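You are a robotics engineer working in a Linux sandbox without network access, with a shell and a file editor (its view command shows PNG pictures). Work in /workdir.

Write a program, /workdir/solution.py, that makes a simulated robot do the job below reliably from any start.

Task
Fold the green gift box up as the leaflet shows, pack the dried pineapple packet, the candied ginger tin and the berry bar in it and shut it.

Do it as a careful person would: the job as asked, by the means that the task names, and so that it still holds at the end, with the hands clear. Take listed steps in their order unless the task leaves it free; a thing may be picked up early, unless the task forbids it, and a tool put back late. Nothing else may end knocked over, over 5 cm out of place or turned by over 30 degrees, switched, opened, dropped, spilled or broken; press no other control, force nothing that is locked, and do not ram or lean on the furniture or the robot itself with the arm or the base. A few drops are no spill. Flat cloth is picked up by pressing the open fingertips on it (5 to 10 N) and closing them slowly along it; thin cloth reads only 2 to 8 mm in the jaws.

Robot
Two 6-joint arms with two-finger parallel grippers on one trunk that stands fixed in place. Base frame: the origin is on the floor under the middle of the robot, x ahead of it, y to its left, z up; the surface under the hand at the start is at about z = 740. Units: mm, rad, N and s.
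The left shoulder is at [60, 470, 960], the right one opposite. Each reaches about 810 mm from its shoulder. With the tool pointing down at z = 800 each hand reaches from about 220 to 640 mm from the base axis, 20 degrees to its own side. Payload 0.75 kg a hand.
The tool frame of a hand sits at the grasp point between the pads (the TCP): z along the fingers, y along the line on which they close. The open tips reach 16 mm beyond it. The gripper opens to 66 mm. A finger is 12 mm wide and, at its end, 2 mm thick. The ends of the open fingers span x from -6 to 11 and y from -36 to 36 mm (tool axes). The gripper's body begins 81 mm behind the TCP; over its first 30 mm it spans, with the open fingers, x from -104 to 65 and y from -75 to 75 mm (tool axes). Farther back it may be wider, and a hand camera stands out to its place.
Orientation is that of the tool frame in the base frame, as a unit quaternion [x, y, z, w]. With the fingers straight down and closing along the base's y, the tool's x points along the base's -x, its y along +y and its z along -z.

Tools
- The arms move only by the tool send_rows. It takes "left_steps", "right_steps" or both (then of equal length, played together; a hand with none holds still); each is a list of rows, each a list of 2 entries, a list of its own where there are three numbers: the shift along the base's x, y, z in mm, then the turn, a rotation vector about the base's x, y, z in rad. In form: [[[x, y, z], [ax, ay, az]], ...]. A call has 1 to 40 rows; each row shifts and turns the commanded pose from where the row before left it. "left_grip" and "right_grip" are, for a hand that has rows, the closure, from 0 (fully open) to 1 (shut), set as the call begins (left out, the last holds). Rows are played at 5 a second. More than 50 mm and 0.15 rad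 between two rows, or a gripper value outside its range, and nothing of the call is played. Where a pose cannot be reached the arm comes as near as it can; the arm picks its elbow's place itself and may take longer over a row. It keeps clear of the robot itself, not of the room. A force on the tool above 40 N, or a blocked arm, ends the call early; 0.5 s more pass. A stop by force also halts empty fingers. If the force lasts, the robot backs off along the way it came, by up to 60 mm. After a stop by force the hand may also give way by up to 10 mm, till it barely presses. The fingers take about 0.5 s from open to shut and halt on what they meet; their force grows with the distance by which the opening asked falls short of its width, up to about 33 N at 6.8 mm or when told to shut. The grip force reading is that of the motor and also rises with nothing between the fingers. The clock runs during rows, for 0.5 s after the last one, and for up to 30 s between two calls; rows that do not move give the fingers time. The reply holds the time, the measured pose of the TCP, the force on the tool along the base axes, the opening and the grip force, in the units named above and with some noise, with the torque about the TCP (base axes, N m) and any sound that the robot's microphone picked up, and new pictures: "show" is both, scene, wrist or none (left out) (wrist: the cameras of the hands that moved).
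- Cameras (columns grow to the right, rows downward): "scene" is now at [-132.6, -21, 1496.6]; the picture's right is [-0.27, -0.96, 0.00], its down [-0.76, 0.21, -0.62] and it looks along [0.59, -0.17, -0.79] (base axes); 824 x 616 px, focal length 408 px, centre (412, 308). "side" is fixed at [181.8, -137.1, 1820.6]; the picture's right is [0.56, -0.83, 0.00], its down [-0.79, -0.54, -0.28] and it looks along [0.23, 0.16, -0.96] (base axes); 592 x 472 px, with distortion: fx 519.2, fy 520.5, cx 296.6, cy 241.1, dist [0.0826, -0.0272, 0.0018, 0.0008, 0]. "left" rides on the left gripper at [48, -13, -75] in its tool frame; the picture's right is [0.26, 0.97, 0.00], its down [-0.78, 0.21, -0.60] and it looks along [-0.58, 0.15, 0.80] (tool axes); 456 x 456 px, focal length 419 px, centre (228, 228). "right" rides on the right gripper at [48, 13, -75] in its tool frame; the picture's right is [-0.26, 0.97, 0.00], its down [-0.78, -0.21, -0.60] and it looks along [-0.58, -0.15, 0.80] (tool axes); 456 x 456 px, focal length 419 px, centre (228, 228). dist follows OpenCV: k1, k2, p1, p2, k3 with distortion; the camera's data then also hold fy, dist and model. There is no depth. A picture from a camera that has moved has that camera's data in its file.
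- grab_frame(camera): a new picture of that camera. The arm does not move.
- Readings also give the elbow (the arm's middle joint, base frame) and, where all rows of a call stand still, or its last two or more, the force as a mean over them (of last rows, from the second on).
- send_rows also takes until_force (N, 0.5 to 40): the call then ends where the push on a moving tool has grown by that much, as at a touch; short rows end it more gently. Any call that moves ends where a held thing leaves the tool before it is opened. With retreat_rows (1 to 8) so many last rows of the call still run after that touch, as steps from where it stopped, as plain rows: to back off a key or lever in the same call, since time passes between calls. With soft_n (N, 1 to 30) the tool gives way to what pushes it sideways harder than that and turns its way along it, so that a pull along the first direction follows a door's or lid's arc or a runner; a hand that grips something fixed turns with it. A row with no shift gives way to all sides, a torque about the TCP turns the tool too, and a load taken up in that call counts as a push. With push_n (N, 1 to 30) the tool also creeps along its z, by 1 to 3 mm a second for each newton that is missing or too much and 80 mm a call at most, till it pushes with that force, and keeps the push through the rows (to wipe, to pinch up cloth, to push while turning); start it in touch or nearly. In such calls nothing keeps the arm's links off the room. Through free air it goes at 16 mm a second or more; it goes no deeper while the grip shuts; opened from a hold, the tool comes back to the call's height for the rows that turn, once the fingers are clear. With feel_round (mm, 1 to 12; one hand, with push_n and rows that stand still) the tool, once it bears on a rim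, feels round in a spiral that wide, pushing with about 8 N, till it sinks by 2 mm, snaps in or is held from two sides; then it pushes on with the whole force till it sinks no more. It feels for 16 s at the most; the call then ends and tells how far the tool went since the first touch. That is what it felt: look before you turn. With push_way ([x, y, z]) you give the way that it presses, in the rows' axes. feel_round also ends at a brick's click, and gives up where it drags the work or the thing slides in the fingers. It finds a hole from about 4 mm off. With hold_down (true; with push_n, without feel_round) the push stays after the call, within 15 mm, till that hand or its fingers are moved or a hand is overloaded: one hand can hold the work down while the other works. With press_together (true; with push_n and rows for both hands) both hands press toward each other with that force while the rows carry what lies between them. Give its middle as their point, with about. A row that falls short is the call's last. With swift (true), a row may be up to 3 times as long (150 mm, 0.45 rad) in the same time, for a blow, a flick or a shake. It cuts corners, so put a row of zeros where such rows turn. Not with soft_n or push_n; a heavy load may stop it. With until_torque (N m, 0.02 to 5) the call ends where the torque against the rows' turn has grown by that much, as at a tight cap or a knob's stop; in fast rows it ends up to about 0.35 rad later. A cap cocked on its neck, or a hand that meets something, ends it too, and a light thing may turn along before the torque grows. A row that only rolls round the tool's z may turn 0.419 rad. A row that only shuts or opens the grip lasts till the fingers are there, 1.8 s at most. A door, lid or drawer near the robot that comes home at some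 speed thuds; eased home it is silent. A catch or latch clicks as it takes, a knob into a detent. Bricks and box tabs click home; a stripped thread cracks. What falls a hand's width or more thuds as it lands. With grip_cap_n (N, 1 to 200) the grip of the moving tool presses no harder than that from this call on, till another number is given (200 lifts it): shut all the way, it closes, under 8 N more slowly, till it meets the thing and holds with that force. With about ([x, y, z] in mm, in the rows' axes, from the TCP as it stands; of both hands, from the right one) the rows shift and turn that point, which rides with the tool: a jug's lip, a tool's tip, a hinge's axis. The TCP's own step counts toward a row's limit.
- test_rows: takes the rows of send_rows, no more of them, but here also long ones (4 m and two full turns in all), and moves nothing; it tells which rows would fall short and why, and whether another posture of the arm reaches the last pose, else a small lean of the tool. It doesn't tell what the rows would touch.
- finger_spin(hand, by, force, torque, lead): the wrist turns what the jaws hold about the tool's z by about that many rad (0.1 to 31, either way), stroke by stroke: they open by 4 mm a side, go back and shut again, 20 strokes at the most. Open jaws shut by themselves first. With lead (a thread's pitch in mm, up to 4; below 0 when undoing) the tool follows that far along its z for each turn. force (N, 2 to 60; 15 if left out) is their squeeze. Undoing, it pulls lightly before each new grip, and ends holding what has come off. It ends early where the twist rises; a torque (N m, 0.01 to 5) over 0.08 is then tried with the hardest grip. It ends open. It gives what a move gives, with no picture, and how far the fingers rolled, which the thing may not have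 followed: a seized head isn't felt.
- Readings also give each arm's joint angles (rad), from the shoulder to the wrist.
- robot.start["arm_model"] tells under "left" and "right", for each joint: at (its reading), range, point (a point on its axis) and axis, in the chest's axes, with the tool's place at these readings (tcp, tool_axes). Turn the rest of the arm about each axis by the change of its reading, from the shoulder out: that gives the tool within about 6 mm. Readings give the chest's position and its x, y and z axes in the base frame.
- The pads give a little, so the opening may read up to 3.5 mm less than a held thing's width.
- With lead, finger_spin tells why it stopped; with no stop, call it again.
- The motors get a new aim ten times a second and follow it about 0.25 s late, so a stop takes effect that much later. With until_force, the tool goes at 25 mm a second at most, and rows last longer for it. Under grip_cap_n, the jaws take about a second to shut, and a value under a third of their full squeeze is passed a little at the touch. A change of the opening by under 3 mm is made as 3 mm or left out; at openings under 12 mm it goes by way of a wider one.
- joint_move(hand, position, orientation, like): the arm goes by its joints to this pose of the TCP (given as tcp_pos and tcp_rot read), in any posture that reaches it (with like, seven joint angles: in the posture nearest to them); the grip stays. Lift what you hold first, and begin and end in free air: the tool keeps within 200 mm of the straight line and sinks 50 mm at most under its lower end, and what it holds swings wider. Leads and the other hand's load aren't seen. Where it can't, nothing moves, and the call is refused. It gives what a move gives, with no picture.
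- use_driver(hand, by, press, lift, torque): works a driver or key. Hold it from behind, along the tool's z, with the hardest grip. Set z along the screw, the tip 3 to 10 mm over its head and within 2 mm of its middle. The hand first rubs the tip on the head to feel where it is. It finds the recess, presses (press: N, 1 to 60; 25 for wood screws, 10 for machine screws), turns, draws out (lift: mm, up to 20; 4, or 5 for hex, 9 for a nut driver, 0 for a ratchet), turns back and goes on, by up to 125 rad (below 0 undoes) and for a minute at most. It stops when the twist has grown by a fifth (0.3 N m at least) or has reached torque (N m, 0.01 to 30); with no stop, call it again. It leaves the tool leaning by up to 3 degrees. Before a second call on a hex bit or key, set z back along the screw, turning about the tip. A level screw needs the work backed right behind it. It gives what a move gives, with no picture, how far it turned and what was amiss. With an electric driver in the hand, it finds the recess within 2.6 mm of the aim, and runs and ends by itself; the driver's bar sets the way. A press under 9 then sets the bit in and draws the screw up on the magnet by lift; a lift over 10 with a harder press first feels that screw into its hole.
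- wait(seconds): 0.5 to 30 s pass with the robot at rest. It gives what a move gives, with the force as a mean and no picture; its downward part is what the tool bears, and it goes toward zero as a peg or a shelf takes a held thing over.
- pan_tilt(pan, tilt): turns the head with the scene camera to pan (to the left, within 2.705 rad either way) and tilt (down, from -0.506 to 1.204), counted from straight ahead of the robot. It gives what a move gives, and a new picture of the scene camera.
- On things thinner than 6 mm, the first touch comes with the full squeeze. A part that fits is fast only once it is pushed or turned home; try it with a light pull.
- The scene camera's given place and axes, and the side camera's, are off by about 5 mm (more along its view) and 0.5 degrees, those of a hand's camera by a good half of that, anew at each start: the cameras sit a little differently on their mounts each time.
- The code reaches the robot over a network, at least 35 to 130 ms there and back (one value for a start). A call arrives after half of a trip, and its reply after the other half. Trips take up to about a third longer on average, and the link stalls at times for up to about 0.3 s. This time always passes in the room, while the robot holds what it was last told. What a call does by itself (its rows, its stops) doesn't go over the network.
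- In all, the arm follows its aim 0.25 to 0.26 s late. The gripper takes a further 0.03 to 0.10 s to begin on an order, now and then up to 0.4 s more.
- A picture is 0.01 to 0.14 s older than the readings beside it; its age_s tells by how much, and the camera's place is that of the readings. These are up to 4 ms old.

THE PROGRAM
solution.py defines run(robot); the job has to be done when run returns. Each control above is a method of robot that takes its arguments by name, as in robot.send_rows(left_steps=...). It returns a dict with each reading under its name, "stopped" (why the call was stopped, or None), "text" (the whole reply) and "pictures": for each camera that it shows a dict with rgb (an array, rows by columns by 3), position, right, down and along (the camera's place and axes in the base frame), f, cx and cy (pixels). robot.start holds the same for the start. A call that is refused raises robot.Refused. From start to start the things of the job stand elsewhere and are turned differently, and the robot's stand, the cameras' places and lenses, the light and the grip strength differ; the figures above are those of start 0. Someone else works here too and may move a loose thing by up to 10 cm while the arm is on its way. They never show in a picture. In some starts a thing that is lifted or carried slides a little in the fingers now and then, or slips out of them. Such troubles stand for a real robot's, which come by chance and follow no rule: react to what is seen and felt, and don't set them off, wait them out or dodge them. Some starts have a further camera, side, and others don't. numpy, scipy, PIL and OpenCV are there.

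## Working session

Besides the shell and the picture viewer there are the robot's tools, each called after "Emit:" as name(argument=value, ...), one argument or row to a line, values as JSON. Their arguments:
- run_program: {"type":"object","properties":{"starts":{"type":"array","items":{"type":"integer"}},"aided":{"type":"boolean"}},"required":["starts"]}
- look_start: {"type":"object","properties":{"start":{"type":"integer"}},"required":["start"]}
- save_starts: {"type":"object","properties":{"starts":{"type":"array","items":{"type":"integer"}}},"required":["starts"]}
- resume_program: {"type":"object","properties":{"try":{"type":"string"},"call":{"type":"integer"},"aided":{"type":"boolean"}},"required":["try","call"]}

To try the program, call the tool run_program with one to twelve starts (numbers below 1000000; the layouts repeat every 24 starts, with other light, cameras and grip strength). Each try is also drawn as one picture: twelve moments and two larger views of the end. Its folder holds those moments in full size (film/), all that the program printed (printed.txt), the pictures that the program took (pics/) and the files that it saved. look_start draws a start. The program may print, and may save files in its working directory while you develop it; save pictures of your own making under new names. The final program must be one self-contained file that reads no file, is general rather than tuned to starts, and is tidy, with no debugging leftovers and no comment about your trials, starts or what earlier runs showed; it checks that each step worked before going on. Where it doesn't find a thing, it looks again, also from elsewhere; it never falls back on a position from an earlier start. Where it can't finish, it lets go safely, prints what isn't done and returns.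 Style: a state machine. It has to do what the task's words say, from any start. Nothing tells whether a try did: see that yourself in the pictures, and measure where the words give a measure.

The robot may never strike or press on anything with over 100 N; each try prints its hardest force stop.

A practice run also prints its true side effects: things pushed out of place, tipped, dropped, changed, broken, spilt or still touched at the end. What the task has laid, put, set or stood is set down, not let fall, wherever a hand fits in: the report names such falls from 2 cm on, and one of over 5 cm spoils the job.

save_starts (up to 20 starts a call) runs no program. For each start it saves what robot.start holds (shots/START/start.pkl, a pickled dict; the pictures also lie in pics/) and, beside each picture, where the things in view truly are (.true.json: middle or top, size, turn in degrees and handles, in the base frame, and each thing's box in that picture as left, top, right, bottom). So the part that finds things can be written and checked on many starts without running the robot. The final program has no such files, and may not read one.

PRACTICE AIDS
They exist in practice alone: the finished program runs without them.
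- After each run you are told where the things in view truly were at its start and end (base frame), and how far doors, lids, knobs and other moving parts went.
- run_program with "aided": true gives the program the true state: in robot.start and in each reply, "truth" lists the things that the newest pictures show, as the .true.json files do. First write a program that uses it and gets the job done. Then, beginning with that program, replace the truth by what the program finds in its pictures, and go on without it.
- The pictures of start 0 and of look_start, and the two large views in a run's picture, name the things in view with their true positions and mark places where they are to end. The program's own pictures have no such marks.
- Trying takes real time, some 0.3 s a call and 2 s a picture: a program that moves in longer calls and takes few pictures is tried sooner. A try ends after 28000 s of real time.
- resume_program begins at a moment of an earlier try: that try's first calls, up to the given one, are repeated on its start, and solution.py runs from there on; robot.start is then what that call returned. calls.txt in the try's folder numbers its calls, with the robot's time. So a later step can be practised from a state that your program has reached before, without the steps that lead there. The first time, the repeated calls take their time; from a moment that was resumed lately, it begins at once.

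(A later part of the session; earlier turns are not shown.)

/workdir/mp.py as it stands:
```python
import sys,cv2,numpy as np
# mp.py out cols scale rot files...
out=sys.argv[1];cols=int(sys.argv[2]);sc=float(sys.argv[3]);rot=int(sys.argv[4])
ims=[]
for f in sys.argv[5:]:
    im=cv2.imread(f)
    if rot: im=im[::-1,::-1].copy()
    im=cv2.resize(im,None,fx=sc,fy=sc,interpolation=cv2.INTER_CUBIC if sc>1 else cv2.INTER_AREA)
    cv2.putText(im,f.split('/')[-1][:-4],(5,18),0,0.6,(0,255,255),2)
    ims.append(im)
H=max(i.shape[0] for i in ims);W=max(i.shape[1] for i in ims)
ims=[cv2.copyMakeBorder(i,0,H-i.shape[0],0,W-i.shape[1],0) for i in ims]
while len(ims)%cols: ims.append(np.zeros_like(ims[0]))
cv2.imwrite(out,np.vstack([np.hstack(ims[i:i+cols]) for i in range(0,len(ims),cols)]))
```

```bash
cd /workdir && python3 mp.py v/a.png 4 0.8 0 runs/069_start12/s0*.png && cat runs/069_start12/out.txt | cut -c1-220 | head -70
```

```text
CHEAT [369.77 -11.79] -89 F=91 B=90 Lid=-83 lFE=89 lBE=89 lO=90 lT=94 lI=85 rFE=89 rBE=89 rW=63 rO=90 rT=90 rI=88
  holds 5.6 l [-82.6  -5.   31.8] is [-82.9  -4.8  31.9] F [ 2.  1. 12.] n 343 B=90 F=91 Lid=-83 lI=86 lO=90 lT=94 rI=89 rO=90 rT=90 ~364,-23,741/-89/0
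CHEAT [367.77  37.21] -89 F=91 B=90 Lid=-83 lFE=89 lBE=89 lO=90 lT=94 lI=86 rFE=89 rBE=89 rW=63 rO=90 rT=90 rI=89
  holds 5.6 l [-82.6   8.   31.7] is [-82.9   7.7  31.6] F [2. 1. 9.] n 363 B=90 F=90 Lid=-83 lI=87 lO=90 lT=94 rI=89 rT=90 rW=63 ~362,26,741/-89/0
  half r [ 60.  111.4  87.3] is [ 57.5 114.8  86.6] F [-1.  3. -3.] n 365 B=90 F=90 Lid=-44 lI=86 lO=90 lT=95 rI=89 rT=90 rW=63 ~362,26,744/-88/2
  up r [ 60.   41.1 120. ] is [ 57.1  43.7 117.1] F [-2.  4. -2.] n 366 B=91 F=90 Lid=15 lI=86 lO=90 lT=95 rI=89 rT=90 rW=63 ~362,26,744/-88/2
  off r [105.   83.6 113.7] is [102.   88.8 113.4] F [-3.  2. -2.] n 367 B=91 F=90 Lid=-11 lI=86 lO=90 lT=95 rI=89 rT=90 rW=63 ~362,26,743/-88/1
CHEAT [367.77  36.21] -88 F=90 B=91 Lid=-11 lFE=89 lBE=89 lO=90 lT=95 lI=86 rFE=89 rBE=89 rW=63 rO=90 rT=90 rI=89
KEEP lidup call 369
  holder clear [32.34 40.42]
  grasp right wing [107.5 170.   -0.   -1.    0.    1. ] merit 19.2
  pinch right wing flip 1 gap 0.8 B=91 F=90 Lid=-12 rI=89 rT=90 rW=62 ~361,27,742/-89/1
  {'lid': 0} r [ 90.6  21.5 119.8] is [ 91.3  20.9 118.3] F [-5.  4.  1.] n 378 B=91 F=90 rI=89 rT=90 rW=61 ~361,27,741/-89/0
  {'right wing': 158} r [ 47.8  37.5 120. ] is [ 50.5  38.8 119.7] F [ 7. -4.  0.] n 379 B=90 F=90 Lid=-7 Tk=-21 rI=89 rT=90 rW=147 ~358,27,741/-90/0
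  {'right wing': 92} r [ 75.4  18.2 119.8] is [ 77.2  17.7 119.3] F [-5.  3. -1.] n 381 B=91 F=90 Lid=-4 Tk=-11 rI=89 rT=90 rW=89 ~358,28,741/-90/0
  off r [ 75.4  17.7 155.8] is [ 76.6  18.5 155.3] F [-1. -0. -2.] n 383 B=91 F=90 Lid=-12 Tk=-11 rI=89 rT=90 rW=86 ~358,28,741/-90/0
CHEAT [363.77  38.21] -90 F=90 B=91 Lid=-12 Tk=-11 lFE=89 lBE=89 lO=90 lT=95 lI=86 rFE=89 rBE=89 rW=86 rO=90 rT=90 rI=89
KEEP rw call 385
CHEAT [364.77  38.21] -90 F=90 B=91 Lid=-12 Tk=-11 lFE=89 lBE=89 lO=90 lT=95 lI=86 rFE=89 rBE=89 rW=86 rO=90 rT=90 rI=89
  holds 5.6 r [82.6  8.  31.7] is [82.7  8.1 31.8] F [-2.  0. 11.] n 398 B=91 F=90 Lid=-12 Tk=-11 lI=85 lO=90 lT=94 rI=90 rT=90 rW=86 ~359,29,741/-90/0
  holder clear [26.94 22.92]
  grasp left wing [-107.5  170.     0.    -1.     0.    -1. ] merit 19.99
  pinch left wing flip -1 gap 0.8 B=91 F=90 Lid=-11 Tk=-11 lI=85 lO=90 lT=94 rI=90 rT=90 rW=86 ~359,29,741/-90/0
  {'lid': 0} l [-107.5   49.9  120.1] is [-107.9   50.3  118.9] F [ 5.  4. -2.] n 404 B=91 F=90 Tk=-11 lI=85 lO=90 lT=94 rI=90 rT=90 rW=86 ~358,29,741/-90/0
  {'left wing': 158} l [-47.8  37.7 120. ] is [-52.7  41.6 120.1] F [-9. -4.  2.] n 405 B=90 F=90 Lid=-8 Tk=-20 lI=85 lO=90 lT=94 lW=146 rI=90 rT=90 rW=86 ~356,27,741/-88/0
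  {'left wing': 92} l [-75.4  18.4 119.8] is [-76.4  21.3 120.2] F [4. 4. 0.] n 407 B=90 F=90 Lid=-4 Tk=-11 lI=85 lO=90 lT=94 lW=91 rI=90 rT=90 rW=86 ~357,27,741/-88/0
  off l [-75.4  18.  155.8] is [-75.6  18.6 155.1] F [ 0.  1. -2.] n 409 B=90 F=90 Lid=-11 Tk=-11 lI=85 lO=90 lT=94 lW=85 rI=90 rT=91 rW=86 ~357,27,741/-89/0
CHEAT [362.77  37.21] -89 F=90 B=90 Lid=-11 Tk=-11 lFE=89 lBE=89 lW=85 lO=90 lT=94 lI=85 rFE=89 rBE=89 rW=86 rO=90 rT=91 rI=90
KEEP lw call 411
  holder clear [24.38 30.64]
  grasp tuck [-42.  245.    0.3  -1.   18.   -1. ] merit 6.6
  pinch tuck flip -1 gap 0.8 B=90 F=90 Lid=-10 Tk=-12 lI=85 lO=90 lT=94 lW=85 rI=90 rT=91 rW=86 ~358,27,741/-89/0
  {'lid': -10, 'tuck': 30} l [-36.8  57.7 174.8] is [-38.1  51.3 175.6] F [3. 2. 1.] n 420 B=90 F=90 Lid=-4 Tk=23 lI=85 lO=90 lT=94 lW=85 rI=90 rT=91 rW=86 ~358,27,741/-90/0
   NEAR 421 left {'box': 0}
  {'lid': -72, 'tuck': 125} l [-36.8 122.9  98.9] is [-41.6 118.7 102. ] F [4. 3. 3.] n 421 B=92 F=90 Lid=-71 Tk=122 lI=85 lO=90 lT=94 lW=85 rI=90 rT=91 rW=86 ~354,29,741/-88/0
  {'lid': -45, 'tuck': 85} l [-36.8 102.7 142.8] is [-41.   97.  144.3] F [ 1.  2. -1.] n 423 B=92 F=90 Lid=-45 Tk=84 lI=85 lO=90 lT=94 lW=85 rI=90 rT=91 rW=86 ~353,30,741/-88/0
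  {'lid': -15, 'tuck': 70} l [-36.8  53.3 163. ] is [-41.2  46.9 163.1] F [5. 2. 2.] n 424 B=91 F=90 Lid=-14 Tk=68 lI=85 lO=90 lT=94 lW=85 rI=90 rT=91 rW=86 ~353,30,741/-88/0
  off l [-47.2  24.9 182.6] is [-54.1  18.4 177.9] F [ 2.  2. -2.] n 426 B=91 F=90 Lid=-14 Tk=68 lI=85 lO=90 lT=94 lW=85 rI=90 rT=91 rW=86 ~354,30,741/-88/0
CHEAT [359.77  40.21] -88 F=90 B=91 Lid=-14 Tk=68 lFE=89 lBE=89 lW=85 lO=90 lT=94 lI=85 rFE=89 rBE=89 rW=86 rO=90 rT=91 rI=90
KEEP tuck call 430
CHEAT [359.77  40.21] -89 F=90 B=91 Lid=-14 Tk=68 lFE=89 lBE=89 lW=85 lO=90 lT=94 lI=85 rFE=89 rBE=89 rW=86 rO=90 rT=90 rI=90
  roof r [ 83.  -30.   52.3] is [ 86.6 -31.5  51.6] F [ 2. -1. 20.] n 443 B=91 F=90 Lid=-14 Tk=68 lI=85 lO=90 lT=94 lW=85 rI=90 rT=90 rW=86 ~354,30,745/-89/3
  {'lid': 25, 'tuck': 100} l [ -0.  -12.8 129.5] is [ -1.8 -12.8 132.6] F [ 0. -1.  4.] n 452 B=87 F=90 Lid=43 Tk=86 lI=85 lO=89 lT=94 lW=86 rI=90 rT=90 rW=86 ~355,30,748/-89/5
  {'lid': 50, 'tuck': 118} l [ -0.  -33.6  92.8] is [ -4.9 -28.5  93.6] F [-4. -3.  3.] n 453 B=87 F=90 Lid=68 Tk=74 lI=85 lO=89 lT=94 lW=88 rI=90 rT=90 rW=88 ~365,25,745/-95/3
  {'lid': 62, 'tuck': 118} l [ -0.  -40.4  74.6] is [ -5.  -34.   76.7] F [-1. -2.  2.] n 454 B=88 F=90 Lid=78 Tk=73 lI=85 lO=90 lT=94 lW=88 rI=90 rT=90 rW=88 ~366,24,745/-96/3
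   NEAR 455 left {'fixed': 4}
  {'lid': 72, 'tuck': 118} l [  0.  -43.   58.6] is [ -4.4 -36.8  60. ] F [-0. -1.  3.] n 455 B=90 F=90 Lid=83 Tk=65 lI=85 lO=90 lT=94 lW=88 rI=90 rT=90 rW=88 ~368,23,741/-97/0
   NEAR 458 left {'fixed': 4}
  off l [-10.5 -65.4  83.3] is [-12.6 -66.8  82.3] F [ 3.  1. -1.] n 458 B=90 F=90 Lid=23 Tk=67 lO=90 lT=94 lW=86 rT=90
CHEAT [373.77  33.21] -97 F=90 B=90 Lid=23 Tk=67 lFE=89 lBE=89 lW=86 lO=90 lT=94 lI=85 rFE=89 rBE=89 rW=88 rO=90 rT=90 rI=90
   NEAR 466 left {'box': 0}
  pressed l [ -0.  -33.3  51.7] is [ -5.7 -35.3  48.6] F [-2. -1.  8.] n 466 B=91 F=90 Lid=35 Tk=67 lO=90 lT=94 lW=86 rI=90 rT=90 ~277,24,741/-85/0
   NEAR 468 left {'box': 0}
  off l [ -0.  -33.3  91.7] is [ -0.1 -31.9  91.6] F [ 0.  1. -2.] n 468 B=91 F=90 Lid=23 Tk=67 lO=90 lT=94 lW=86 rI=90 rT=90 ~277,24,741/-85/0
CHEAT [282.77  34.21] -85 F=90 B=91 Lid=23 Tk=67 lFE=89 lBE=89 lW=86 lO=90 lT=94 lI=85 rFE=89 rBE=89 rW=88 rO=90 rT=90 rI=90
```

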